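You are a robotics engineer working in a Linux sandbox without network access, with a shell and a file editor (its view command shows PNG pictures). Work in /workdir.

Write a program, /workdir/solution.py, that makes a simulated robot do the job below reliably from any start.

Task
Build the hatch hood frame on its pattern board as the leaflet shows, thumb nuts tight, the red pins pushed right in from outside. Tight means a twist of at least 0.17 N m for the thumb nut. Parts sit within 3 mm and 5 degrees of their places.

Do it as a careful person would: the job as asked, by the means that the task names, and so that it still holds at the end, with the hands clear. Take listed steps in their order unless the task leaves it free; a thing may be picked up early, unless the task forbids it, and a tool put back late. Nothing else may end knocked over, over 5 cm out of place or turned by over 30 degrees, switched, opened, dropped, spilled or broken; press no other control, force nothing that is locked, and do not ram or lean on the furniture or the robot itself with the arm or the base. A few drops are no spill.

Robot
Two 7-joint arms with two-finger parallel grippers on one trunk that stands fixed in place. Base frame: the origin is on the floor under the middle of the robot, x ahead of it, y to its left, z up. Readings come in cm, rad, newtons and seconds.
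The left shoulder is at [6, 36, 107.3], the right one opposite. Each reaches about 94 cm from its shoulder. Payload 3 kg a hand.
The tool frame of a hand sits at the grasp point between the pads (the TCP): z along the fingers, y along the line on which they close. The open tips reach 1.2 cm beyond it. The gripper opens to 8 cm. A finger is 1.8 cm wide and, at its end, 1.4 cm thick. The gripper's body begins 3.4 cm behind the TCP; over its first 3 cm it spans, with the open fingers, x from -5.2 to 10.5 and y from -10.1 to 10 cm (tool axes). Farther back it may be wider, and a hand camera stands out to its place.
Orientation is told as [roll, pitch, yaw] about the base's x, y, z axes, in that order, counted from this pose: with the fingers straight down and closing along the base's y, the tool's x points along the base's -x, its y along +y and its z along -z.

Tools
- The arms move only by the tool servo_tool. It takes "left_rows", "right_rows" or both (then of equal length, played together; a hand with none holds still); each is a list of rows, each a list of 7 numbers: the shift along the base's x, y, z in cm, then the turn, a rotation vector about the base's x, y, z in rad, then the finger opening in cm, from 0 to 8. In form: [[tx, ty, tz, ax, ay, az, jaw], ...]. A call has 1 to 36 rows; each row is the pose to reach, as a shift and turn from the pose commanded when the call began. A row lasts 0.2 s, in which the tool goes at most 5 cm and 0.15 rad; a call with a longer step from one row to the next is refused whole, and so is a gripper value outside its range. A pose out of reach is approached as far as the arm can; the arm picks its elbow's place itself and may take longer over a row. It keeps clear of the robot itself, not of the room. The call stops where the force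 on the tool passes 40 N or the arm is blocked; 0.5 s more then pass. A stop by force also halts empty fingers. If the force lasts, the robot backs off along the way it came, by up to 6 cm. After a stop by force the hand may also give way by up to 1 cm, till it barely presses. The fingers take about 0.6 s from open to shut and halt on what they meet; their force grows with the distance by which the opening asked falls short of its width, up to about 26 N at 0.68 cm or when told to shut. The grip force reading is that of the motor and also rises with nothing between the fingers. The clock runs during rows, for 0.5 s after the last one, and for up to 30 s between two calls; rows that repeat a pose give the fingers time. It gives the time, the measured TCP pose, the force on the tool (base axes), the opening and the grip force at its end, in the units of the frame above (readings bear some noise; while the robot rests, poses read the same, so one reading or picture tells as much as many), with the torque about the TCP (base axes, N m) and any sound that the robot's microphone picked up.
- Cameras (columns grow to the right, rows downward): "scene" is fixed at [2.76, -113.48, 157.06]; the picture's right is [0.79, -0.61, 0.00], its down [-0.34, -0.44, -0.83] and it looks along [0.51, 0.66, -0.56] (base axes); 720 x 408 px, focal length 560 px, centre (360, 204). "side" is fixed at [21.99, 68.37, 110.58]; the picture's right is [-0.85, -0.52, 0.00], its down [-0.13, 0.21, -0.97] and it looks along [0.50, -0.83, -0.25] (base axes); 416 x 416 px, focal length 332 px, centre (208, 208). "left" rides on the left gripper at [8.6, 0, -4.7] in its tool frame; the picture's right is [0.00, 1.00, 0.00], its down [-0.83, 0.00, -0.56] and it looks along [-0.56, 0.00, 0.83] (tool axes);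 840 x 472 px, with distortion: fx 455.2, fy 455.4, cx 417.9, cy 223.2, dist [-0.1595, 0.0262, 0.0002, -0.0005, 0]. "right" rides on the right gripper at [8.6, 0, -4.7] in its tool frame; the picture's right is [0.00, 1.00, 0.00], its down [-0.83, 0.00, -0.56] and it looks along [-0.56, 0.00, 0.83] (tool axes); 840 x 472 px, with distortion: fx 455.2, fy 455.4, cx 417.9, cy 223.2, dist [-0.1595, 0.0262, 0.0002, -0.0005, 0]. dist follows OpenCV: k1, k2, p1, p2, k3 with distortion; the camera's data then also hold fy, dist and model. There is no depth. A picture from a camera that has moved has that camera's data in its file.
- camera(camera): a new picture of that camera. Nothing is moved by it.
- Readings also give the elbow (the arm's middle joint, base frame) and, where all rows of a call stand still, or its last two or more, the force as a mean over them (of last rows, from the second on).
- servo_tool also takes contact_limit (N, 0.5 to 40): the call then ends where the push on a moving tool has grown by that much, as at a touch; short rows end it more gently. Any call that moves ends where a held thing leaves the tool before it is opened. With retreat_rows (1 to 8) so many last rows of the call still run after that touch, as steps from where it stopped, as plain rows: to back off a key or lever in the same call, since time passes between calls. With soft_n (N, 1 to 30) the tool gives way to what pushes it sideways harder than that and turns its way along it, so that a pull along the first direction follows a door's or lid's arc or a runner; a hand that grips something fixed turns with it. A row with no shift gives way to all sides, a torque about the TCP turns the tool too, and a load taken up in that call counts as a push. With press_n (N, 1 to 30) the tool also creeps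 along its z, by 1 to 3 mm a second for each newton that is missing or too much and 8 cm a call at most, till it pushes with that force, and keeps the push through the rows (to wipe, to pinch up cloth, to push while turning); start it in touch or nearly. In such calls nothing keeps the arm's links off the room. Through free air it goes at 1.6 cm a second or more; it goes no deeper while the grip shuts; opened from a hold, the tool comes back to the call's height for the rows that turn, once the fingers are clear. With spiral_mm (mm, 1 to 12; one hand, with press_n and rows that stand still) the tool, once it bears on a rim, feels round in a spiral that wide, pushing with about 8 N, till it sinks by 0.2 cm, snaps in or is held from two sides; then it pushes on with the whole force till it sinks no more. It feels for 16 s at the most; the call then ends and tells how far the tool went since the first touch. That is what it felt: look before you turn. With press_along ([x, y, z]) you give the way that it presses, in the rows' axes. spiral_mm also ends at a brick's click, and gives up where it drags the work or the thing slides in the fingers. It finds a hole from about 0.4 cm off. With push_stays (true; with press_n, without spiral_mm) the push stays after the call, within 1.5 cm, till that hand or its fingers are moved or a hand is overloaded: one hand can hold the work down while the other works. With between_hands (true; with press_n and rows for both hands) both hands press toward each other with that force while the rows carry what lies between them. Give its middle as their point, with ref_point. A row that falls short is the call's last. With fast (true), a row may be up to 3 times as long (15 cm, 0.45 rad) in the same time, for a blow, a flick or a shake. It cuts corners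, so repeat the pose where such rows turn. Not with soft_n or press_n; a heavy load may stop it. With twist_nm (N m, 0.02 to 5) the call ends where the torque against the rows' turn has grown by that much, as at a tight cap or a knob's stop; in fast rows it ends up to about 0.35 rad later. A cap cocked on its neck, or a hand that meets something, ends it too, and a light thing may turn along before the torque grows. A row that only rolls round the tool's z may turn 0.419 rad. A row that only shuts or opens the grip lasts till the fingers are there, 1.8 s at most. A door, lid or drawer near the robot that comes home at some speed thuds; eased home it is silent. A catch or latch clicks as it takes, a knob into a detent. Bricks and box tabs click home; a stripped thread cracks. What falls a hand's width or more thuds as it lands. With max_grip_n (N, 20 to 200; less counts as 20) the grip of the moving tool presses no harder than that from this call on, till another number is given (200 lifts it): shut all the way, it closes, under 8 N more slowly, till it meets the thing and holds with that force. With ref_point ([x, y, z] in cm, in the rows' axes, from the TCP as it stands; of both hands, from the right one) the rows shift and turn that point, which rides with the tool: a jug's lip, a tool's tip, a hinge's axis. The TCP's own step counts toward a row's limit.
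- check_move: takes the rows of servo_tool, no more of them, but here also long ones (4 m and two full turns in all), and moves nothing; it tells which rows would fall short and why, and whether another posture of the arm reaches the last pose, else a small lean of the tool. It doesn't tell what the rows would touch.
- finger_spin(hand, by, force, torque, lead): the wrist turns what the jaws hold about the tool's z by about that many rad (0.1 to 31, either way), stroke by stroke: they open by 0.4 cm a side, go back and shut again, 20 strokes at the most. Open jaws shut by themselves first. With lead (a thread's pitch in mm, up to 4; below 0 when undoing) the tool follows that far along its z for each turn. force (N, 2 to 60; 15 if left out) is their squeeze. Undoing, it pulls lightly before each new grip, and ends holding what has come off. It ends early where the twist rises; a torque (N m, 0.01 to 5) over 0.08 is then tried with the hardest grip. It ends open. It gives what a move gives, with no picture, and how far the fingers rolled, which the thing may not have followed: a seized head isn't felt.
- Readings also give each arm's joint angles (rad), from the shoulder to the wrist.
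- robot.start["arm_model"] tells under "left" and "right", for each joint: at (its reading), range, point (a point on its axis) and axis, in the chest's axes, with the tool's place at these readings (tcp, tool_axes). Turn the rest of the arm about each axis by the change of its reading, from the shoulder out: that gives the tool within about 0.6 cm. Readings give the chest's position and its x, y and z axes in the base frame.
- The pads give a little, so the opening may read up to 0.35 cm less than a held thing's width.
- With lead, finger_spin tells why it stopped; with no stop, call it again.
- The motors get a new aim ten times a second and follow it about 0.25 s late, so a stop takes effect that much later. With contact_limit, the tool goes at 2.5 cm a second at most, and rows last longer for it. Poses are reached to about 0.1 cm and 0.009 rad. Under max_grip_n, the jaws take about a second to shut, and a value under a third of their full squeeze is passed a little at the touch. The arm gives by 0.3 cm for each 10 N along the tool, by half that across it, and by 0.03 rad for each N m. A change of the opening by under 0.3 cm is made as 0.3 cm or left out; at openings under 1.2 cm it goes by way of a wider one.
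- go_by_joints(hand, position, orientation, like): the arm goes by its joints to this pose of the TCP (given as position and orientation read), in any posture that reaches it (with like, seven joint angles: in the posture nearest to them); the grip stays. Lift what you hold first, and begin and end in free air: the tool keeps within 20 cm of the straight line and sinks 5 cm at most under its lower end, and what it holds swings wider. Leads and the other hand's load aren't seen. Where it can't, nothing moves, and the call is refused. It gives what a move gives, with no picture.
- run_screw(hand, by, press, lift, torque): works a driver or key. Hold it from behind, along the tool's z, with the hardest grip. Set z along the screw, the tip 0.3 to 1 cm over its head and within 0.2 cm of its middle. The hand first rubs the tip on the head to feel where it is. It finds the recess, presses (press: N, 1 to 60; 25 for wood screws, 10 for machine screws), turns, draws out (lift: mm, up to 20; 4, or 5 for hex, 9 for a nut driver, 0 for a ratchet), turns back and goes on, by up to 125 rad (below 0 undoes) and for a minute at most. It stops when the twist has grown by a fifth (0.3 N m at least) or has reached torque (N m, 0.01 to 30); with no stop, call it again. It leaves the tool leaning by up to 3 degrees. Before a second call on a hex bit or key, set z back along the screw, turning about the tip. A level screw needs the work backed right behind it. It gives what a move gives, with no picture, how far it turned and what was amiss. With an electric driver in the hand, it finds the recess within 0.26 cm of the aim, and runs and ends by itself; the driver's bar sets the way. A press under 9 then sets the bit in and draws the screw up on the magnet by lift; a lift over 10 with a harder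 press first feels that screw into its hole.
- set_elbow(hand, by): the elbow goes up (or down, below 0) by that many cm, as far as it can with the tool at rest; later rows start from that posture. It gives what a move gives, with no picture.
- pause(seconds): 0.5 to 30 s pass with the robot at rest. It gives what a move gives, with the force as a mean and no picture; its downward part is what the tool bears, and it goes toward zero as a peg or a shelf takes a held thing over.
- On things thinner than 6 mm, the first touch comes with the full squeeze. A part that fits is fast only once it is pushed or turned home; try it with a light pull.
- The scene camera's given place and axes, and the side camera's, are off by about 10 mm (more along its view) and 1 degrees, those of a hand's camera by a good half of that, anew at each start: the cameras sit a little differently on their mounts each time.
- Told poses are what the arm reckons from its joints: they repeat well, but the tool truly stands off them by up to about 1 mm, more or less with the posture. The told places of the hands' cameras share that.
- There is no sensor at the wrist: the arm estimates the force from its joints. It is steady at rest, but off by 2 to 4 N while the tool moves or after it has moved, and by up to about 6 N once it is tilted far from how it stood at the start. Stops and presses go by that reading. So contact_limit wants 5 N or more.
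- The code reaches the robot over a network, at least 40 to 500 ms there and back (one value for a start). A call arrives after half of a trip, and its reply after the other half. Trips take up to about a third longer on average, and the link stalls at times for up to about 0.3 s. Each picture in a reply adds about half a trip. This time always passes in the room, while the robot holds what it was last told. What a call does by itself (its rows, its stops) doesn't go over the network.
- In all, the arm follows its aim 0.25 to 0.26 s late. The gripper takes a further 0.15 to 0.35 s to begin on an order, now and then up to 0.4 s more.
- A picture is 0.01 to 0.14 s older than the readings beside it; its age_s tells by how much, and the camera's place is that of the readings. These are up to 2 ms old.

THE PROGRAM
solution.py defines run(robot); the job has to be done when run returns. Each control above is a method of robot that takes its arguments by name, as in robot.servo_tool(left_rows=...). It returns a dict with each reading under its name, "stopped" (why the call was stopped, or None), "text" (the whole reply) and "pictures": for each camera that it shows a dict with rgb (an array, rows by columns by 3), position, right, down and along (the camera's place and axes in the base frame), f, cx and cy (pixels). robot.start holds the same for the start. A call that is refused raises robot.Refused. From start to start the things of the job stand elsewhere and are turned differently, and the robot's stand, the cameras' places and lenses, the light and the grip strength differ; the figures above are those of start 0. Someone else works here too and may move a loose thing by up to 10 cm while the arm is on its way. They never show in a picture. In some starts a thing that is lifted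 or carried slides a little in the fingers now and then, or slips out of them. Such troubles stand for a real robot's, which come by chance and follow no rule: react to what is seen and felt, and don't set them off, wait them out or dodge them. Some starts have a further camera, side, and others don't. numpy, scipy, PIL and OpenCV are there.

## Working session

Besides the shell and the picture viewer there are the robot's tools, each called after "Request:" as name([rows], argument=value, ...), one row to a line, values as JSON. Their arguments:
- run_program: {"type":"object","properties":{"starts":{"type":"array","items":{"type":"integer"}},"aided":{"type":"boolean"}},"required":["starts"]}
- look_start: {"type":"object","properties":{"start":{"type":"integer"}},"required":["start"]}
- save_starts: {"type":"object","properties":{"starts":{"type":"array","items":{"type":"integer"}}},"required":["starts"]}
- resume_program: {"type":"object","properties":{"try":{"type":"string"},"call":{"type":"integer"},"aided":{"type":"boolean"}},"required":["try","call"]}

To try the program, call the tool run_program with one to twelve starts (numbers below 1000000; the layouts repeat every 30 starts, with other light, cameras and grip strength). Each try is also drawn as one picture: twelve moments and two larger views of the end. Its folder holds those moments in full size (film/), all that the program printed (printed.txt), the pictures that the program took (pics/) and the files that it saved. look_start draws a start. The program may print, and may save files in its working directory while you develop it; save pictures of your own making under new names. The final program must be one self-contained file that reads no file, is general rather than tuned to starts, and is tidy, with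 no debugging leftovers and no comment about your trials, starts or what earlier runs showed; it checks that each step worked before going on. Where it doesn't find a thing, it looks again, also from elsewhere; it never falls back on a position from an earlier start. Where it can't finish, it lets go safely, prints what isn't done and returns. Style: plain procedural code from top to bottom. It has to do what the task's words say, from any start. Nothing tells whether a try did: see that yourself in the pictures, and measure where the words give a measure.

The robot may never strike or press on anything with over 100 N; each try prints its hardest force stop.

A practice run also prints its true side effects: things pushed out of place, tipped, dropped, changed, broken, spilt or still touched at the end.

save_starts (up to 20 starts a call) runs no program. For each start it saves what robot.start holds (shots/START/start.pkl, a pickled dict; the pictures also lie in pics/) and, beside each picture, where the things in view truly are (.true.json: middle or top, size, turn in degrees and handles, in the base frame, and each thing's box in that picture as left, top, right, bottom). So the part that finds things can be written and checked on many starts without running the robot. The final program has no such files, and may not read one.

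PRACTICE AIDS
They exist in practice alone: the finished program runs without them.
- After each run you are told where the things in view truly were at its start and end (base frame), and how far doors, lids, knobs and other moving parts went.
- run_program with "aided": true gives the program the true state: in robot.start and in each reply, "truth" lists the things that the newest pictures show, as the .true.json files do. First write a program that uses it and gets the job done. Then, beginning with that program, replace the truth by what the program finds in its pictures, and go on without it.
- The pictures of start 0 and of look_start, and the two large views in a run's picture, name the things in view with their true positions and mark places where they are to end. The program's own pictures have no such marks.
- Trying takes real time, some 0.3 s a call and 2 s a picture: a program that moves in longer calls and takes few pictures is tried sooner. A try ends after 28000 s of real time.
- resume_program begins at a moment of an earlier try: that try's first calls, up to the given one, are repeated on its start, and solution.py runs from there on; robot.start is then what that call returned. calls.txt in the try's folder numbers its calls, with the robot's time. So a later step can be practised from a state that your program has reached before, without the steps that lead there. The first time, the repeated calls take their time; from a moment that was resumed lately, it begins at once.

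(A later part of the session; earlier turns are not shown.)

Request:
run_program(starts=[39,40,41,42,43,44,45,46,47,48,49,50], aided=true)

```text
start 39: the program ran to its end; ended at 2344 s after 894 calls; force stops 0; side effects: none; picture: runs/034_start39/film.png
truly, at the start (base frame, cm): teak pad middle [72.5, 10.6, 75.0], turned -94.0 degrees; teak pad middle [76.3, 18.0, 75.0], turned -84.0 degrees; deck mount middle [75.8, -56.9, 75.6], turned 109.0 degrees; quick pin middle [57.5, -15.3, 74.7], turned 169.0 degrees; deck mount middle [64.5, -49.8, 75.6], turned 50.0 degrees; quick pin middle [56.1, -23.8, 74.7], turned 164.0 degrees; deck mount middle [80.7, -49.7, 75.6], turned -103.0 degrees; quick pin middle [56.6, -31.3, 74.7], turned -163.0 degrees; deck mount middle [92.6, -51.7, 75.6], turned -179.0 degrees; quick pin middle [59.8, -39.8, 74.7], turned 174.0 degrees; hood bow middle [74.0, 32.1, 83.6], turned 0.0 degrees; hood bow middle [74.0, 24.9, 83.6], turned 0.0 degrees; roof batten middle [74.6, -32.8, 74.5], turned -86.0 degrees; roof batten middle [77.3, -37.7, 74.5], turned -88.0 degrees; roof batten middle [78.9, -43.2, 74.5], turned -91.0 degrees; thumb nut middle [54.3, 12.8, 75.0], turned -121.0 degrees
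truly, at the end (base frame, cm): teak pad middle [75.8, -24.0, 76.2], turned -90.0 degrees; teak pad middle [75.8, 2.0, 76.2], turned -90.0 degrees; deck mount middle [67.3, 2.0, 78.0], turned 90.0 degrees; quick pin middle [64.7, 3.1, 78.5], turned 174.0 degrees; deck mount middle [84.3, 2.0, 78.0], turned -90.0 degrees; quick pin middle [86.8, -25.1, 78.5], turned -172.0 degrees; deck mount middle [84.3, -24.0, 78.0], turned -91.0 degrees; quick pin middle [83.3, 11.2, 74.7], turned 158.0 degrees; deck mount middle [67.3, -24.0, 78.0], turned 90.0 degrees; quick pin middle [86.8, 3.0, 78.5], turned 178.0 degrees; hood bow middle [86.8, -11.0, 85.7], turned -90.0 degrees; hood bow middle [64.8, -11.0, 85.7], turned -90.0 degrees; roof batten middle [74.6, -32.8, 74.5], turned -86.0 degrees; roof batten middle [77.3, -37.7, 74.5], turned -88.0 degrees; roof batten middle [78.9, -43.2, 74.5], turned -91.0 degrees; thumb nut middle [70.0, 2.0, 77.9], turned -159.0 degrees
Trying again, as the left hand was stopped on its way.
Trying again, as the right hand was stopped on its way.
Stopped, as no way was found to fit a pin. Not fitted: 1 x pin, 3 x batten

start 40: the program ran to its end; ended at 1892 s after 721 calls; force stops 0; side effects: none; picture: runs/034_start40/film.png
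truly, at the start (base frame, cm): teak pad middle [74.5, 11.9, 75.0], turned 88.0 degrees; teak pad middle [72.6, 18.9, 75.0], turned -89.0 degrees; deck mount middle [66.1, -49.2, 75.6], turned -61.0 degrees; quick pin middle [58.6, -14.7, 74.7], turned -180.0 degrees; deck mount middle [61.7, -56.1, 75.6], turned -79.0 degrees; quick pin middle [56.2, -24.0, 74.7], turned -163.0 degrees; deck mount middle [76.5, -49.7, 75.6], turned 24.0 degrees; quick pin middle [56.3, -32.6, 74.7], turned -170.0 degrees; deck mount middle [89.8, -54.5, 75.6], turned -63.0 degrees; quick pin middle [58.1, -42.3, 74.7], turned 150.0 degrees; hood bow middle [74.0, 32.1, 83.6], turned 0.0 degrees; hood bow middle [74.0, 24.9, 83.6], turned 0.0 degrees; roof batten middle [75.8, -32.5, 74.5], turned -90.0 degrees; roof batten middle [77.9, -37.6, 74.5], turned -87.0 degrees; roof batten middle [80.5, -41.9, 74.5], turned -89.0 degrees; thumb nut middle [55.5, 8.1, 75.0], turned -64.0 degrees
truly, at the end (base frame, cm): teak pad middle [75.8, -24.0, 76.2], turned 90.0 degrees; teak pad middle [75.8, 1.9, 76.2], turned -90.0 degrees; deck mount middle [84.3, -24.0, 78.0], turned -91.0 degrees; quick pin middle [58.6, -14.7, 74.7], turned -180.0 degrees; deck mount middle [84.3, 2.0, 78.0], turned -91.0 degrees; quick pin middle [56.2, -24.0, 74.7], turned -163.0 degrees; deck mount middle [67.3, 2.0, 78.0], turned 89.0 degrees; quick pin middle [56.3, -32.6, 74.7], turned -170.0 degrees; deck mount middle [67.3, -24.0, 78.0], turned 91.0 degrees; quick pin middle [58.1, -42.3, 74.7], turned 150.0 degrees; hood bow middle [74.0, 32.1, 83.6], turned 0.0 degrees; hood bow middle [74.0, 24.9, 83.6], turned 0.0 degrees; roof batten middle [75.8, -32.5, 74.5], turned -90.0 degrees; roof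 batten middle [77.9, -37.6, 74.5], turned -87.0 degrees; roof batten middle [80.5, -41.9, 74.5], turned -89.0 degrees; thumb nut middle [70.0, 2.0, 77.9], turned -101.0 degrees
Trying again, as the mount can't be fitted as it is held.
Trying again, as the mount can't be fitted as it is held.
Trying again, as the nut is not where it was.
Trying again, as the fingers did not get round the nut.
Stopped, as no way was found to fit a nut. Not fitted: 1 x nut, 2 x bow, 4 x pin, 3 x batten

start 41: the program ran to its end; ended at 1930 s after 917 calls; force stops 0; side effects: none; picture: runs/034_start41/film.png
truly, at the start (base frame, cm): teak pad middle [67.3, 10.1, 75.0], turned -84.0 degrees; teak pad middle [73.0, 18.4, 75.0], turned -94.0 degrees; deck mount middle [66.0, -49.9, 75.6], turned -155.0 degrees; quick pin middle [58.7, -15.8, 74.7], turned 179.0 degrees; deck mount middle [56.0, -53.7, 75.6], turned 14.0 degrees; quick pin middle [57.1, -25.0, 74.7], turned 158.0 degrees; deck mount middle [85.1, -48.6, 75.6], turned -85.0 degrees; quick pin middle [57.6, -33.1, 74.7], turned 174.0 degrees; deck mount middle [76.6, -51.1, 75.6], turned -14.0 degrees; quick pin middle [56.6, -41.8, 74.7], turned -156.0 degrees; hood bow middle [74.0, 32.1, 83.6], turned 0.0 degrees; hood bow middle [74.0, 24.9, 83.6], turned 0.0 degrees; roof batten middle [75.8, -31.8, 74.5], turned -92.0 degrees; roof batten middle [73.2, -38.7, 74.5], turned -91.0 degrees; roof batten middle [76.0, -42.8, 74.5], turned -90.0 degrees; thumb nut middle [55.9, 21.2, 75.0], turned 72.0 degrees
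truly, at the end (base frame, cm): teak pad middle [75.8, -24.0, 76.2], turned -90.0 degrees; teak pad middle [75.8, 2.0, 76.2], turned -90.0 degrees; deck mount middle [84.3, -24.0, 78.0], turned -91.0 degrees; quick pin middle [64.8, -25.1, 78.5], turned -8.0 degrees; deck mount middle [84.3, 2.0, 78.0], turned -90.0 degrees; quick pin middle [64.8, 3.2, 78.5], turned 174.0 degrees; deck mount middle [67.2, -24.0, 78.0], turned 90.0 degrees; quick pin middle [86.8, 3.0, 78.5], turned -6.0 degrees; deck mount middle [67.3, 2.0, 78.0], turned 91.0 degrees; quick pin middle [86.8, -25.1, 78.5], turned 8.0 degrees; hood bow middle [86.8, -11.0, 85.7], turned -90.0 degrees; hood bow middle [64.8, -11.0, 85.7], turned -90.0 degrees; roof batten middle [75.7, -16.4, 93.4], turned 90.0 degrees; roof batten middle [75.7, -5.5, 93.4], turned -90.0 degrees; roof batten middle [75.8, -11.0, 93.4], turned -90.0 degrees; thumb nut middle [70.0, 2.0, 77.9], turned 53.0 degrees
Trying again, as the mount is not where it was.
The frame is built.

start 42: the program ran to its end; ended at 4284 s after 1696 calls; force stops 0; side effects: none; picture: runs/034_start42/film.png
truly, at the start (base frame, cm): teak pad middle [74.0, 11.2, 75.0], turned -90.0 degrees; teak pad middle [73.2, 18.1, 75.0], turned -87.0 degrees; deck mount middle [69.2, -50.3, 75.6], turned -93.0 degrees; quick pin middle [55.0, -15.8, 74.7], turned -180.0 degrees; deck mount middle [57.7, -53.9, 75.6], turned 42.0 degrees; quick pin middle [59.1, -19.3, 74.7], turned -171.0 degrees; deck mount middle [56.8, -46.0, 75.6], turned -98.0 degrees; quick pin middle [58.7, -27.9, 74.7], turned -154.0 degrees; deck mount middle [81.5, -53.2, 75.6], turned 35.0 degrees; quick pin middle [57.2, -36.3,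 74.7], turned 153.0 degrees; hood bow middle [74.0, 32.1, 83.6], turned 0.0 degrees; hood bow middle [74.0, 24.9, 83.6], turned 0.0 degrees; roof batten middle [75.4, -32.3, 74.5], turned -86.0 degrees; roof batten middle [75.5, -37.3, 74.5], turned -92.0 degrees; roof batten middle [79.2, -44.7, 74.5], turned -89.0 degrees; thumb nut middle [55.8, 11.6, 75.0], turned -88.0 degrees
truly, at the end (base frame, cm): teak pad middle [75.8, -24.0, 76.2], turned -90.0 degrees; teak pad middle [75.8, 2.0, 76.2], turned -90.0 degrees; deck mount middle [84.3, -24.1, 78.0], turned -90.0 degrees; quick pin middle [64.7, 3.0, 78.5], turned 173.0 degrees; deck mount middle [84.2, 2.0, 78.0], turned -90.0 degrees; quick pin middle [64.8, -25.1, 78.5], turned -4.0 degrees; deck mount middle [67.3, 2.0, 78.0], turned 90.0 degrees; quick pin middle [86.8, -25.2, 78.5], turned 7.0 degrees; deck mount middle [67.3, -24.0, 78.0], turned 91.0 degrees; quick pin middle [86.7, 3.1, 78.5], turned -5.0 degrees; hood bow middle [86.8, -11.0, 85.7], turned -90.0 degrees; hood bow middle [64.8, -11.0, 85.7], turned -90.0 degrees; roof batten middle [75.7, -16.5, 93.4], turned -90.0 degrees; roof batten middle [75.8, -11.0, 93.4], turned -90.0 degrees; roof batten middle [75.7, -5.5, 93.4], turned -90.0 degrees; thumb nut middle [70.0, 2.0, 77.9], turned -114.0 degrees
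Trying again, as the bow did not go in.
Trying again, as the bow did not go in.
Trying again, as the bow did not go in.
Trying again, as the bow did not go in.
Trying again, as the bow did not go in.
Trying again, as the bow did not go in.
Trying again, as the bow did not go in.
Trying again, as the bow did not go in.
Trying again, as the bow did not go in.
The frame is built.

start 43: the program ran to its end; ended at 1909 s after 882 calls; force stops 0; side effects: none; picture: runs/034_start43/film.png
truly, at the start (base frame, cm): teak pad middle [71.4, 9.8, 75.0], turned -89.0 degrees; teak pad middle [75.0, 17.2, 75.0], turned -93.0 degrees; deck mount middle [62.5, -49.3, 75.6], turned 90.0 degrees; quick pin middle [55.1, -13.8, 74.7], turned 168.0 degrees; deck mount middle [68.3, -56.6, 75.6], turned -111.0 degrees; quick pin middle [58.7, -10.9, 74.7], turned 177.0 degrees; deck mount middle [78.9, -53.9, 75.6], turned 9.0 degrees; quick pin middle [58.3, -30.6, 74.7], turned 177.0 degrees; deck mount middle [89.9, -49.2, 75.6], turned 55.0 degrees; quick pin middle [56.5, -42.5, 74.7], turned 178.0 degrees; hood bow middle [74.0, 32.1, 83.6], turned 0.0 degrees; hood bow middle [74.0, 24.9, 83.6], turned 0.0 degrees; roof batten middle [75.8, -32.7, 74.5], turned -95.0 degrees; roof batten middle [75.1, -38.9, 74.5], turned -89.0 degrees; roof batten middle [76.0, -42.8, 74.5], turned -90.0 degrees; thumb nut middle [57.3, 17.4, 75.0], turned -83.0 degrees
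truly, at the end (base frame, cm): teak pad middle [75.8, -24.0, 76.2], turned -90.0 degrees; teak pad middle [75.8, 2.0, 76.2], turned -90.0 degrees; deck mount middle [84.3, 1.9, 78.0], turned -90.0 degrees; quick pin middle [64.7, 3.0, 78.5], turned 175.0 degrees; deck mount middle [84.4, -24.0, 78.0], turned -91.0 degrees; quick pin middle [64.7, -25.1, 78.5], turned -8.0 degrees; deck mount middle [67.3, 2.0, 78.0], turned 90.0 degrees; quick pin middle [86.8, -25.2, 78.5], turned 7.0 degrees; deck mount middle [67.3, -24.0, 78.0], turned 90.0 degrees; quick pin middle [86.7, 3.0, 78.5], turned -5.0 degrees; hood bow middle [86.8, -11.1, 85.7], turned 90.0 degrees; hood bow middle [64.8, -11.0, 85.7], turned -90.0 degrees; roof batten middle [75.7, -5.5, 93.4], turned 90.0 degrees; roof batten middle [75.8, -11.1, 93.4], turned 90.0 degrees; roof batten middle [75.8, -16.5, 93.4], turned -90.0 degrees; thumb nut middle [70.0, 2.0, 77.9], turned 132.0 degrees
Trying again, as the nut is not where it was.
The frame is built.

start 44: the program ran to its end; ended at 2083 s after 897 calls; force stops 0; side effects: none; picture: runs/034_start44/film.png
truly, at the start (base frame, cm): teak pad middle [74.9, 10.5, 75.0], turned -89.0 degrees; teak pad middle [86.0, 18.9, 75.0], turned 85.0 degrees; deck mount middle [68.3, -56.2, 75.6], turned 90.0 degrees; quick pin middle [55.6, -15.0, 74.7], turned 172.0 degrees; deck mount middle [58.6, -53.2, 75.6], turned -117.0 degrees; quick pin middle [57.2, -22.1, 74.7], turned -168.0 degrees; deck mount middle [79.6, -48.4, 75.6], turned -81.0 degrees; quick pin middle [60.3, -32.2, 74.7], turned 175.0 degrees; deck mount middle [78.5, -56.1, 75.6], turned 59.0 degrees; quick pin middle [56.2, -39.4, 74.7],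 turned 177.0 degrees; hood bow middle [74.0, 32.1, 83.6], turned 0.0 degrees; hood bow middle [74.0, 24.9, 83.6], turned 0.0 degrees; roof batten middle [75.7, -31.5, 74.5], turned -93.0 degrees; roof batten middle [91.2, -36.1, 74.5], turned -90.0 degrees; roof batten middle [75.0, -42.6, 74.5], turned -86.0 degrees; thumb nut middle [62.9, 19.2, 75.0], turned -99.0 degrees
truly, at the end (base frame, cm): teak pad middle [75.8, -24.0, 76.2], turned -90.0 degrees; teak pad middle [75.8, 2.0, 76.2], turned -90.0 degrees; deck mount middle [67.3, -23.9, 78.0], turned 90.0 degrees; quick pin middle [64.8, -25.0, 78.5], turned -7.0 degrees; deck mount middle [84.2, 2.0, 78.0], turned -90.0 degrees; quick pin middle [64.8, 3.1, 78.5], turned 174.0 degrees; deck mount middle [84.4, -24.0, 78.0], turned -91.0 degrees; quick pin middle [86.9, -25.1, 78.5], turned 8.0 degrees; deck mount middle [67.3, 2.0, 78.0], turned 90.0 degrees; quick pin middle [86.7, 3.0, 78.5], turned -5.0 degrees; hood bow middle [86.8, -11.0, 85.7], turned -90.0 degrees; hood bow middle [64.8, -11.0, 85.7], turned -90.0 degrees; roof batten middle [75.8, -10.9, 93.4], turned 90.0 degrees; roof batten middle [75.8, -16.4, 93.4], turned -90.0 degrees; roof batten middle [75.8, -5.4, 93.4], turned -90.0 degrees; thumb nut middle [70.0, -24.0, 77.9], turned -126.0 degrees
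The frame is built.

start 45: the program ran to its end; ended at 1930 s after 896 calls; force stops 0; side effects: none; picture: runs/034_start45/film.png
truly, at the start (base frame, cm): teak pad middle [74.5, 11.3, 75.0], turned -89.0 degrees; teak pad middle [74.3, 18.5, 75.0], turned -89.0 degrees; deck mount middle [92.4, -50.2, 75.6], turned 5.0 degrees; quick pin middle [58.2, -9.9, 74.7], turned 172.0 degrees; deck mount middle [68.4, -51.6, 75.6], turned 46.0 degrees; quick pin middle [56.9, -18.2, 74.7], turned 172.0 degrees; deck mount middle [81.6, -52.8, 75.6], turned -124.0 degrees; quick pin middle [57.5, -25.6, 74.7], turned -171.0 degrees; deck mount middle [58.3, -52.9, 75.6], turned -28.0 degrees; quick pin middle [57.6, -41.0, 74.7], turned -153.0 degrees; hood bow middle [74.0, 32.1, 83.6], turned 0.0 degrees; hood bow middle [74.0, 24.9, 83.6], turned 0.0 degrees; roof batten middle [73.7, -32.1, 74.5], turned -92.0 degrees; roof batten middle [75.5, -36.7, 74.5], turned -90.0 degrees; roof batten middle [75.6, -42.8, 74.5], turned -101.0 degrees; thumb nut middle [57.6, 18.6, 75.0], turned -103.0 degrees
truly, at the end (base frame, cm): teak pad middle [75.8, -24.0, 76.2], turned -90.0 degrees; teak pad middle [75.8, 2.0, 76.2], turned -90.0 degrees; deck mount middle [67.3, -24.0, 78.0], turned 90.0 degrees; quick pin middle [64.8, 3.0, 78.5], turned 175.0 degrees; deck mount middle [84.4, -24.0, 78.0], turned -91.0 degrees; quick pin middle [64.8, -25.1, 78.5], turned -7.0 degrees; deck mount middle [67.3, 2.0, 78.0], turned 90.0 degrees; quick pin middle [86.8, -25.1, 78.5], turned 7.0 degrees; deck mount middle [84.3, 2.0, 78.0], turned -90.0 degrees; quick pin middle [86.7, 3.0, 78.5], turned -5.0 degrees; hood bow middle [86.8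, -11.0, 85.7], turned -90.0 degrees; hood bow middle [64.8, -11.0, 85.7], turned -90.0 degrees; roof batten middle [75.8, -16.4, 93.4], turned -90.0 degrees; roof batten middle [75.8, -10.9, 93.4], turned -90.0 degrees; roof batten middle [75.8, -5.4, 93.4], turned -90.0 degrees; thumb nut middle [70.0, 2.0, 77.9], turned -124.0 degrees
The frame is built.

start 46: the program ran to its end; ended at 1835 s after 872 calls; force stops 0; side effects: none; picture: runs/034_start46/film.png
truly, at the start (base frame, cm): teak pad middle [71.2, 10.6, 75.0], turned -93.0 degrees; teak pad middle [76.1, 18.5, 75.0], turned -90.0 degrees; deck mount middle [58.7, -47.3, 75.6], turned 84.0 degrees; quick pin middle [57.2, -14.3, 74.7], turned 163.0 degrees; deck mount middle [64.6, -53.5, 75.6], turned -89.0 degrees; quick pin middle [56.4, -22.1, 74.7], turned -167.0 degrees; deck mount middle [77.9, -52.5, 75.6], turned -103.0 degrees; quick pin middle [61.3, -38.7, 74.7], turned 171.0 degrees; deck mount middle [89.9, -49.5, 75.6], turned 133.0 degrees; quick pin middle [54.8, -35.8, 74.7], turned -178.0 degrees; hood bow middle [74.0, 32.1, 83.6], turned 0.0 degrees; hood bow middle [74.0, 24.9, 83.6], turned 0.0 degrees; roof batten middle [73.0, -32.7, 74.5], turned -89.0 degrees; roof batten middle [77.5, -38.0, 74.5], turned -91.0 degrees; roof batten middle [79.9, -42.3, 74.5], turned -89.0 degrees; thumb nut middle [59.7, 16.5, 75.0], turned 65.0 degrees
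truly, at the end (base frame, cm): teak pad middle [75.8, -24.1, 76.2], turned -90.0 degrees; teak pad middle [75.8, 2.0, 76.2], turned -90.0 degrees; deck mount middle [84.3, 2.0, 78.0], turned -90.0 degrees; quick pin middle [64.9, -25.0, 78.5], turned -7.0 degrees; deck mount middle [67.3, 2.0, 78.0], turned 90.0 degrees; quick pin middle [64.7, 3.0, 78.5], turned 173.0 degrees; deck mount middle [84.4, -24.1, 78.0], turned -90.0 degrees; quick pin middle [86.9, -25.1, 78.5], turned 9.0 degrees; deck mount middle [67.3, -24.0, 78.0], turned 90.0 degrees; quick pin middle [86.7, 3.0, 78.5], turned -5.0 degrees; hood bow middle [86.8, -11.0, 85.7], turned 90.0 degrees; hood bow middle [64.8, -11.0, 85.7], turned -90.0 degrees; roof batten middle [75.9, -16.4, 93.4], turned -90.0 degrees; roof batten middle [75.8, -10.9, 93.4], turned 90.0 degrees; roof batten middle [75.8, -5.4, 93.4], turned -90.0 degrees; thumb nut middle [70.0, 2.0, 77.9], turned 43.0 degrees
The frame is built.

start 47: the program ran to its end; ended at 2371 s after 983 calls; force stops 0; side effects: none; picture: runs/034_start47/film.png
truly, at the start (base frame, cm): teak pad middle [74.4, 12.6, 75.0], turned -89.0 degrees; teak pad middle [72.7, 19.1, 75.0], turned -90.0 degrees; deck mount middle [89.4, -50.4, 75.6], turned 55.0 degrees; quick pin middle [55.9, -16.4, 74.7], turned 176.0 degrees; deck mount middle [69.4, -56.7, 75.6], turned 107.0 degrees; quick pin middle [56.1, -24.1, 74.7], turned -169.0 degrees; deck mount middle [75.6, -49.8, 75.6], turned -106.0 degrees; quick pin middle [54.9, -31.0, 74.7], turned 172.0 degrees; deck mount middle [63.4, -47.2, 75.6], turned -95.0 degrees; quick pin middle [56.9, -39.0, 74.7], turned -178.0 degrees; hood bow middle [74.0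, 32.1, 83.6], turned 0.0 degrees; hood bow middle [74.0, 24.9, 83.6], turned 0.0 degrees; roof batten middle [73.7, -32.8, 74.5], turned -93.0 degrees; roof batten middle [74.0, -37.8, 74.5], turned -93.0 degrees; roof batten middle [75.7, -42.1, 74.5], turned -89.0 degrees; thumb nut middle [55.9, 9.8, 75.0], turned -17.0 degrees
truly, at the end (base frame, cm): teak pad middle [75.8, -24.0, 76.2], turned -90.0 degrees; teak pad middle [75.8, 2.0, 76.2], turned 90.0 degrees; deck mount middle [67.2, 2.0, 78.0], turned 91.0 degrees; quick pin middle [64.8, -25.1, 78.5], turned -5.0 degrees; deck mount middle [67.2, -24.0, 78.0], turned 90.0 degrees; quick pin middle [64.7, 3.2, 78.5], turned 173.0 degrees; deck mount middle [84.3, -24.0, 78.0], turned -91.0 degrees; quick pin middle [86.8, -25.1, 78.5], turned 8.0 degrees; deck mount middle [84.3, 1.9, 78.0], turned -90.0 degrees; quick pin middle [86.8, 3.0, 78.5], turned -4.0 degrees; hood bow middle [86.8, -11.0, 85.7], turned 90.0 degrees; hood bow middle [64.7, -11.0, 85.7], turned -90.0 degrees; roof batten middle [75.8, -16.6, 93.4], turned -90.0 degrees; roof batten middle [75.8, -5.5, 93.4], turned -90.0 degrees; roof batten middle [75.8, -11.0, 93.4], turned -90.0 degrees; thumb nut middle [70.0, 2.0, 77.9], turned -29.0 degrees
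Trying again, as the right hand was stopped on its way.
Trying again, as the bow is not where it was.
The frame is built.

start 48: the program ran to its end; ended at 2007 s after 955 calls; force stops 0; side effects: none; picture: runs/034_start48/film.png
truly, at the start (base frame, cm): teak pad middle [73.2, 10.6, 75.0], turned -89.0 degrees; teak pad middle [72.9, 18.2, 75.0], turned -85.0 degrees; deck mount middle [66.7, -54.6, 75.6], turned 83.0 degrees; quick pin middle [59.0, -15.0, 74.7], turned 174.0 degrees; deck mount middle [64.5, -47.9, 75.6], turned 83.0 degrees; quick pin middle [56.4, -24.1, 74.7], turned -164.0 degrees; deck mount middle [78.8, -50.9, 75.6], turned 52.0 degrees; quick pin middle [55.3, -33.1, 74.7], turned 174.0 degrees; deck mount middle [87.8, -52.8, 75.6], turned 158.0 degrees; quick pin middle [59.1, -41.4, 74.7], turned -160.0 degrees; hood bow middle [74.0, 32.1, 83.6], turned 0.0 degrees; hood bow middle [74.0, 24.9, 83.6], turned 0.0 degrees; roof batten middle [72.9, -31.8, 74.5], turned -97.0 degrees; roof batten middle [77.4, -37.8, 74.5], turned -87.0 degrees; roof batten middle [76.9, -42.7, 74.5], turned -90.0 degrees; thumb nut middle [55.7, 14.6, 75.0], turned 148.0 degrees
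truly, at the end (base frame, cm): teak pad middle [75.8, -24.0, 76.2], turned -90.0 degrees; teak pad middle [75.8, 2.0, 76.2], turned -90.0 degrees; deck mount middle [84.3, -24.0, 78.0], turned -91.0 degrees; quick pin middle [64.8, -25.1, 78.5], turned -6.0 degrees; deck mount middle [84.3, 1.9, 78.0], turned -90.0 degrees; quick pin middle [64.7, 3.0, 78.5], turned 173.0 degrees; deck mount middle [67.2, 2.0, 78.0], turned 90.0 degrees; quick pin middle [86.8, 3.0, 78.5], turned -6.0 degrees; deck mount middle [67.3, -24.0, 78.0], turned 91.0 degrees; quick pin middle [86.8, -25.1, 78.5], turned 7.0 degrees; hood bow middle [86.8, -11.0, 85.7], turned -90.0 degrees; hood bow middle [64.7, -11.1, 85.7], turned -90.0 degrees; roof batten middle [75.7, -16.5, 93.4], turned -90.0 degrees; roof batten middle [75.8, -11.0, 93.4], turned 90.0 degrees; roof batten middle [75.7, -5.5, 93.4], turned -90.0 degrees; thumb nut middle [70.0, 2.0, 77.9], turned 116.0 degrees
Trying again, as the pad has slipped.
The frame is built.

start 49: the program ran to its end; ended at 2149 s after 942 calls; force stops 0; side effects: none; picture: runs/034_start49/film.png
truly, at the start (base frame, cm): teak pad middle [73.9, 10.4, 75.0], turned -85.0 degrees; teak pad middle [84.1, 17.5, 75.0], turned -87.0 degrees; deck mount middle [65.7, -49.7, 75.6], turned 4.0 degrees; quick pin middle [56.1, -15.8, 74.7], turned 170.0 degrees; deck mount middle [57.0, -51.7, 75.6], turned 116.0 degrees; quick pin middle [55.4, -22.8, 74.7], turned -176.0 degrees; deck mount middle [90.8, -53.6, 75.6], turned -101.0 degrees; quick pin middle [56.8, -31.0, 74.7], turned 159.0 degrees; deck mount middle [79.0, -52.8, 75.6], turned -99.0 degrees; quick pin middle [55.3, -39.7, 74.7], turned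 -169.0 degrees; hood bow middle [74.0, 32.1, 83.6], turned 0.0 degrees; hood bow middle [74.0, 24.9, 83.6], turned 0.0 degrees; roof batten middle [74.1, -33.1, 74.5], turned -84.0 degrees; roof batten middle [84.1, -38.5, 74.5], turned 87.0 degrees; roof batten middle [76.0, -42.8, 74.5], turned -90.0 degrees; thumb nut middle [56.3, 18.6, 75.0], turned -20.0 degrees
truly, at the end (base frame, cm): teak pad middle [75.8, -24.0, 76.2], turned -90.0 degrees; teak pad middle [75.8, 2.0, 76.2], turned -90.0 degrees; deck mount middle [84.3, -24.0, 78.0], turned -91.0 degrees; quick pin middle [64.8, -25.0, 78.5], turned -5.0 degrees; deck mount middle [84.3, 2.0, 78.0], turned -91.0 degrees; quick pin middle [64.7, 3.1, 78.5], turned 175.0 degrees; deck mount middle [67.2, -24.0, 78.0], turned 90.0 degrees; quick pin middle [86.7, -25.1, 78.5], turned 7.0 degrees; deck mount middle [67.3, 2.0, 78.0], turned 90.0 degrees; quick pin middle [86.8, 3.0, 78.5], turned -8.0 degrees; hood bow middle [86.8, -11.0, 85.7], turned -90.0 degrees; hood bow middle [64.8, -11.0, 85.7], turned -90.0 degrees; roof batten middle [75.8, -16.5, 93.4], turned 90.0 degrees; roof batten middle [75.8, -11.0, 93.4], turned 90.0 degrees; roof batten middle [75.8, -5.5, 93.4], turned -90.0 degrees; thumb nut middle [70.0, 2.0, 77.9], turned -38.0 degrees
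Trying again, as the pin can't be fitted as it is held.
Trying again, as something is in the way to the pin.
Trying again, as something is in the way to the batten.
The frame is built.

start 50: the program ran to its end; ended at 2095 s after 908 calls; force stops 0; side effects: none; picture: runs/034_start50/film.png
truly, at the start (base frame, cm): teak pad middle [73.6, 11.3, 75.0], turned -94.0 degrees; teak pad middle [74.0, 18.0, 75.0], turned -90.0 degrees; deck mount middle [68.8, -49.1, 75.6], turned -98.0 degrees; quick pin middle [57.8, -14.7, 74.7], turned 170.0 degrees; deck mount middle [71.6, -55.3, 75.6], turned -71.0 degrees; quick pin middle [57.1, -23.6, 74.7], turned -172.0 degrees; deck mount middle [85.9, -49.0, 75.6], turned -58.0 degrees; quick pin middle [56.9, -30.8, 74.7], turned 155.0 degrees; deck mount middle [57.8, -48.5, 75.6], turned -39.0 degrees; quick pin middle [57.0, -39.6, 74.7], turned -179.0 degrees; hood bow middle [74.0, 32.1, 83.6], turned 0.0 degrees; hood bow middle [74.0, 24.9, 83.6], turned 0.0 degrees; roof batten middle [73.9, -33.4, 74.5], turned -92.0 degrees; roof batten middle [79.7, -38.1, 74.5], turned -89.0 degrees; roof batten middle [76.0, -42.8, 74.5], turned -90.0 degrees; thumb nut middle [56.9, 15.5, 75.0], turned -42.0 degrees
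truly, at the end (base frame, cm): teak pad middle [75.8, -24.0, 76.2], turned -90.0 degrees; teak pad middle [75.8, 1.9, 76.2], turned -90.0 degrees; deck mount middle [67.3, 1.9, 78.0], turned 90.0 degrees; quick pin middle [64.7, -25.1, 78.5], turned -7.0 degrees; deck mount middle [84.3, -24.1, 78.0], turned -91.0 degrees; quick pin middle [64.7, 3.0, 78.5], turned 174.0 degrees; deck mount middle [67.2, -24.0, 78.0], turned 91.0 degrees; quick pin middle [86.8, -25.2, 78.5], turned 7.0 degrees; deck mount middle [84.3, 1.9, 78.0], turned -91.0 degrees; quick pin middle [86.8, 2.9, 78.5], turned -3.0 degrees; hood bow middle [86.8, -11.1, 85.7], turned -90.0 degrees; hood bow middle [64.7, -11.0, 85.7], turned -90.0 degrees; roof batten middle [75.8, -16.5, 93.4], turned -90.0 degrees; roof batten middle [75.8, -11.0, 93.4], turned -90.0 degrees; roof batten middle [75.7, -5.5, 93.4], turned -90.0 degrees; thumb nut middle [70.0, 2.0, 77.9], turned -71.0 degrees
Trying again, as the left hand was stopped on its way.
The frame is built.
```

```bash
cd /workdir; G='=====plan|TROUBLE|built|seated|found|fork|CRASH|pushed|!!|truth|neigh'; grep -E "$G" runs/034_start39/notes.txt | grep -v "cand\|truth" | tail -32 | cut -c1-220; echo; grep -E "$G|feel|strokes|measure" runs/034_start40/notes.txt | grep -v "cand" | tail -42 | cut -c1-220
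```

```text
 730   1798 p121 seated [-0.041  0.089 -0.003] [ 0.004  0.002 -0.003]
 736   1814 p123 built bow True [-0.     0.018 -0.039] [ 0.    -0.    -0.002]
 736   1814 p123 =====plan pin 1 1 right shift [-1.75   0.     0.58   3.142  0.     3.142] from [ 56.64  -31.24   74.719   0.      0.      1.888] to [57.347 12.065 74.719  0.     0.     0.785] False
 748   1866 p125 =====plan pin 1 1 left fit [-2.089  0.     0.879  3.142 -0.6   -0.   ] from [57.262 12.052 74.719  0.     0.     0.79 ] to [86.818  3.009 78.579  0.5    0.    -1.555] True
 758   1903 p126 !! servo_tool stopped in row 8 (left hand): the held thing left the tool; the commanded pose is now the measured one []
 758   1905 p126 TROUBLE the left hand was stopped on its way
 770   1944 p130 found pin 0.525 [83.25  11.207 74.681 -0.01  -0.01  -1.959]
 770   1944 p130 =====plan pin 1 1 right shift [-1.75   0.     0.58   3.142  0.     3.142] from [ 59.917 -39.755  74.719   0.      0.      1.508] to [57.347 12.065 74.719  0.     0.     0.785] False
 778   1992 p131 !! servo_tool stopped in row 11 (right hand): the held thing left the tool; the commanded pose is now the measured one ['heard: thud']
 778   1998 p131 TROUBLE the right hand was stopped on its way
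 789   2037 p135 found pin 0.541 [ 54.903 -43.209  74.763  -0.009  -0.051   1.857]
 789   2037 p135 =====plan pin 1 1 right shift [-1.81   0.     0.664  3.142  0.1    3.142] from [ 54.902 -43.208  74.719   0.      0.      1.857] to [57.347 12.065 74.719  0.     0.     0.785] False
 801   2090 p137 =====plan pin 1 1 left fit [-2.089  0.     0.879  3.142 -0.6   -0.   ] from [57.334 12.167 74.719  0.     0.     0.789] to [86.818  3.009 78.579  0.5    0.    -1.555] True
 819   2139 p142 !! servo_tool stopped in row 4 (left hand): the force on the tool changed by as much as was asked; the commanded pose now li []
 820   2142 p142 !! servo_tool stopped in row 3 (left hand): the force on the tool changed by as much as was asked; the commanded pose now li []
 821   2143 p142 !! servo_tool stopped in row 7 (left hand): the force on the tool changed by as much as was asked; the commanded pose now li []
 824   2150 p142 pushed -0.035
 825   2150 p143 seated [-0.056  0.072  0.014] [-0.015 -0.    -0.001]
 828   2155 p144 built pin True [-0.079 -0.039  0.036] [0.022 0.    0.003]
 828   2155 p144 =====plan pin 1 -1 right shift [-0.09  -0.     0.58  -3.142  0.    -1.571] from [ 56.174 -23.761  74.719   0.      0.     -1.834] to [ 57.323 -28.935  74.719   0.      0.      1.57 ] False
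 842   2199 p146 =====plan pin 1 -1 right fit [-1.984  0.     0.836  3.142 -0.4   -0.   ] from [ 57.36  -28.957  74.719   0.      0.      1.577] to [ 86.841 -24.907  78.579  -0.4     0.      1.557] True
 859   2242 p149 pushed 0.089
 860   2242 p150 seated [ 0.005  0.038 -0.014] [-0.004  0.     0.002]
 863   2246 p151 built pin True [0.041 0.038 0.019] [-0.004  0.     0.01 ]
 863   2246 p151 =====plan pin -1 1 right shift [-0.09  -0.119  0.735 -3.142  0.2   -1.571] from [ 57.59  -15.329  74.719   0.      0.     -1.744] to [ 61.81  -50.938  74.719   0.      0.      3.141] False
 874   2284 p153 =====plan pin -1 1 right fit [-1.984  0.     0.836  3.142 -0.4   -0.   ] from [ 61.893 -50.863  74.719   0.      0.      3.136] to [64.786  3.064 78.579  0.5    0.    -1.579] True
 889   2329 p156 pushed 0.149
 890   2329 p157 seated [0.044 0.262 0.017] [-0.1    0.001 -0.051]
 893   2334 p158 built pin True [0.029 0.043 0.004] [ 0.007 -0.    -0.014]
 893   2334 p158 CRASH Traceback (most recent call last):
    raise Trouble(f"no way was found to fit a {kind}")
<run_path>.Trouble: no way was found to fit a pin

 668   1717 p123 truth [70.0, 2.0, 77.9]/-101.0
 671   1732 p124 measure mount 0.58 361 [0.058 0.004 0.    0.    0.    0.   ] near 0.58 far 0.58 colour 1.00
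 671   1732 p124 fork -1 -1 right -0.019 [ 0.007 -0.019  0.     0.     0.     0.007]
 671   1732 p124 =====plan nut -1 -1 right fit [0.    0.    1.9   3.142 0.    3.142] from [60.439 -8.481 74.002  0.     0.     0.   ] to [ 70.    -24.055  77.702   0.      0.     -0.001] True
 673   1740 p125 measure nut 0.066 121 [-0.226  0.108 -0.014  0.     0.     0.   ] near 0.07 far 0.07 colour 0.50
 673   1740 p125 TROUBLE the nut is not where it was
 673   1740 p125 truth [70.0, 2.0, 77.9]/-101.0
 682   1767 p129 found nut 0.614 [57.274 -3.971 73.977  0.018  0.002  0.497]
 684   1777 p130 measure mount 0.62 361 [ 0.012 -0.004  0.     0.     0.     0.001] near 0.62 far 0.62 colour 1.00
 684   1777 p130 fork -1 -1 right -0.017 [ 0.02  -0.023  0.     0.     0.     0.008]
 684   1777 p130 =====plan nut -1 -1 right fit [ 0.     0.     1.9   -3.142  0.    -2.749] from [57.285 -3.986 74.002  0.     0.     0.497] to [ 70.    -24.055  77.702   0.      0.     -0.001] True
 686   1784 p131 measure nut 0.59 121 [-0.016 -0.     0.025  0.     0.     0.   ] near 0.59 far 0.59 colour 0.75
 688   1788 p131 feel False 0.018 [-0.2  0.4  0.8]
 692   1797 p132 measure nut 0.378 42 [-0.056  0.006  0.129 -0.001  0.011 -0.   ] near 0.38 far 0.37 colour 1.00
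 694   1800 p133 measure nut 0.338 40 [-0.01  -0.01   0.    -0.003  0.003 -0.   ] near 0.34 far 0.37 colour 1.00
 695   1800 p133 !! servo_tool stopped in row 3 (right hand): the force on the tool changed by as much as was asked; the commanded pose now l []
 695   1802 p133 feel True 0.743 [-0.6 -0.3 -0.1]
 696   1802 p133 !! servo_tool stopped in row 3 (right hand): the force on the tool changed by as much as was asked; the commanded pose now l []
 696   1804 p133 feel True 0.733 [-0.7  0.   0.1]
 696   1804 p133 pushed 0.583
 696   1804 p133 not seated 0.583 [ 0.01  0.01 -1.  ] [ 0.003 -0.003  0.   ]
 698   1805 p134 measure nut 0.375 38 [-0.091 -0.018  0.048  0.012 -0.026 -0.   ] near 0.31 far 0.38 colour 1.00
 700   1808 p135 measure nut 0.382 41 [ 0.013 -0.006  0.03  -0.     0.     0.   ] near 0.38 far 0.40 colour 1.00
 701   1808 p135 !! servo_tool stopped in row 4 (right hand): the force on the tool changed by as much as was asked; the commanded pose now l []
 701   1810 p135 feel True 0.811 [ 0.2 -0.1  0. ]
 702   1810 p135 !! servo_tool stopped in row 4 (right hand): the force on the tool changed by as much as was asked; the commanded pose now l []
 702   1812 p135 feel True 0.741 [ 0.  -0.4  0.4]
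 703   1812 p135 !! servo_tool stopped in row 3 (right hand): it sank and bears again, or is held from two sides; the commanded pose is now t []
 703   1821 p135 pushed 0.1
 704   1821 p136 measure nut 0.272 42 [-0.041  0.025 -0.056  0.004 -0.001 -0.001] near 0.27 far 0.30 colour 1.00
 704   1821 p136 seated [-0.099 -0.147 -0.044] [ 0.002  0.001 -0.   ]
 706   1825 p136 strokes right 37 3.553 [-0.  0.  0.] -1.127 [-0. -0.  0.]
 709   1831 p137 !! servo_tool stopped in row 5 (right hand): the force on the tool changed by as much as was asked; the commanded pose now l []
 709   1834 p137 feel True 1.119 [ 0.1 -0.6  1.7]
 710   1834 p137 !! servo_tool stopped in row 3 (right hand): the force on the tool changed by as much as was asked; the commanded pose now l []
 710   1836 p137 feel True 1.108 [-1.3  0.1  1.7]
 711   1837 p137 TROUBLE the fingers did not get round the nut
 711   1837 p137 truth [70.0, 2.0, 77.9]/-101.0
 720   1867 p141 found nut 0.469 [ 69.054 -23.784  78.026   1.825   1.568  -1.912]
 720   1867 p141 CRASH Traceback (most recent call last):
    raise Trouble(f"no way was found to fit a {kind}")
<run_path>.Trouble: no way was found to fit a nut
```

```bash
cd /workdir; export OMP_NUM_THREADS=1 OPENBLAS_NUM_THREADS=1; cat show.py; sed -n '/^ 686 /,/^ 711 /p' runs/034_start40/notes.txt | grep -E "anchor|align|shut|spiral" | cut -c1-200; python show.py 034_start40 131 132 133 135 136 137 140 141
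```

```text
# show.py run pic... : pictures with all fits made on them
from lib import *
import sys
run=sys.argv[1]; F=load_fits(run); ims=[]; pics=list(map(int,sys.argv[2:])); z=1.0 if len(pics)>2 else 1.6
for p in pics:
    im=cv2.resize(cv2.imread(pic_files(run)[p-1]),None,fx=z,fy=z,interpolation=cv2.INTER_CUBIC)
    for f in F:
        for v in f['views']:
            if v['pic']==p:
                body=f['body'] or SHAPES[f['kind']]
                overlay(fill(run,v),body,f['result'][0],z,blockers=f['blockers'],crop=False,col=(255,255,0) if f['body'] else (0,255,0),im=im)
    ims.append(im)
mont(ims,'/workdir/tmp/m.png',1 if len(pics)<3 else 2,1.0,pics)
 689   1790 p131 shut 2.31 43.5 [-0.4 -0.1  0.7]
 692   1797 p132 anchor right 0.645 700 [-0.068 -0.045  0.02 ] [-0.    -0.003 -0.001]
 692   1797 p132 align [ 0.056 -0.006 -1.629] [ 0.001 -0.011  0.   ]
 694   1800 p133 anchor right 0.643 639 [-0.07  -0.038  0.015] [-0.    -0.003 -0.002]
 694   1800 p133 align [ 0.01  0.01 -0.  ] [ 0.003 -0.003  0.   ]
 698   1805 p134 anchor right 0.633 640 [-0.081 -0.041  0.012] [-0.    -0.004 -0.002]
 698   1805 p134 align [ 0.097  0.024 -0.048] [-0.01   0.024  0.   ]
 700   1808 p135 anchor right 0.615 611 [-0.075 -0.063  0.039] [ 0.    -0.001 -0.001]
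 700   1808 p135 align [-0.013  0.006 -0.03 ] [ 0. -0.  0.]
 703   1821 p135 spiral 0.1
 704   1821 p136 anchor right 0.587 546 [-0.071 -0.046  0.026] [-0.001 -0.001 -0.001]
 708   1831 p137 anchor right 0.636 700 [-0.018 -0.076 -0.029] [ 0.002 -0.    -0.002]
```

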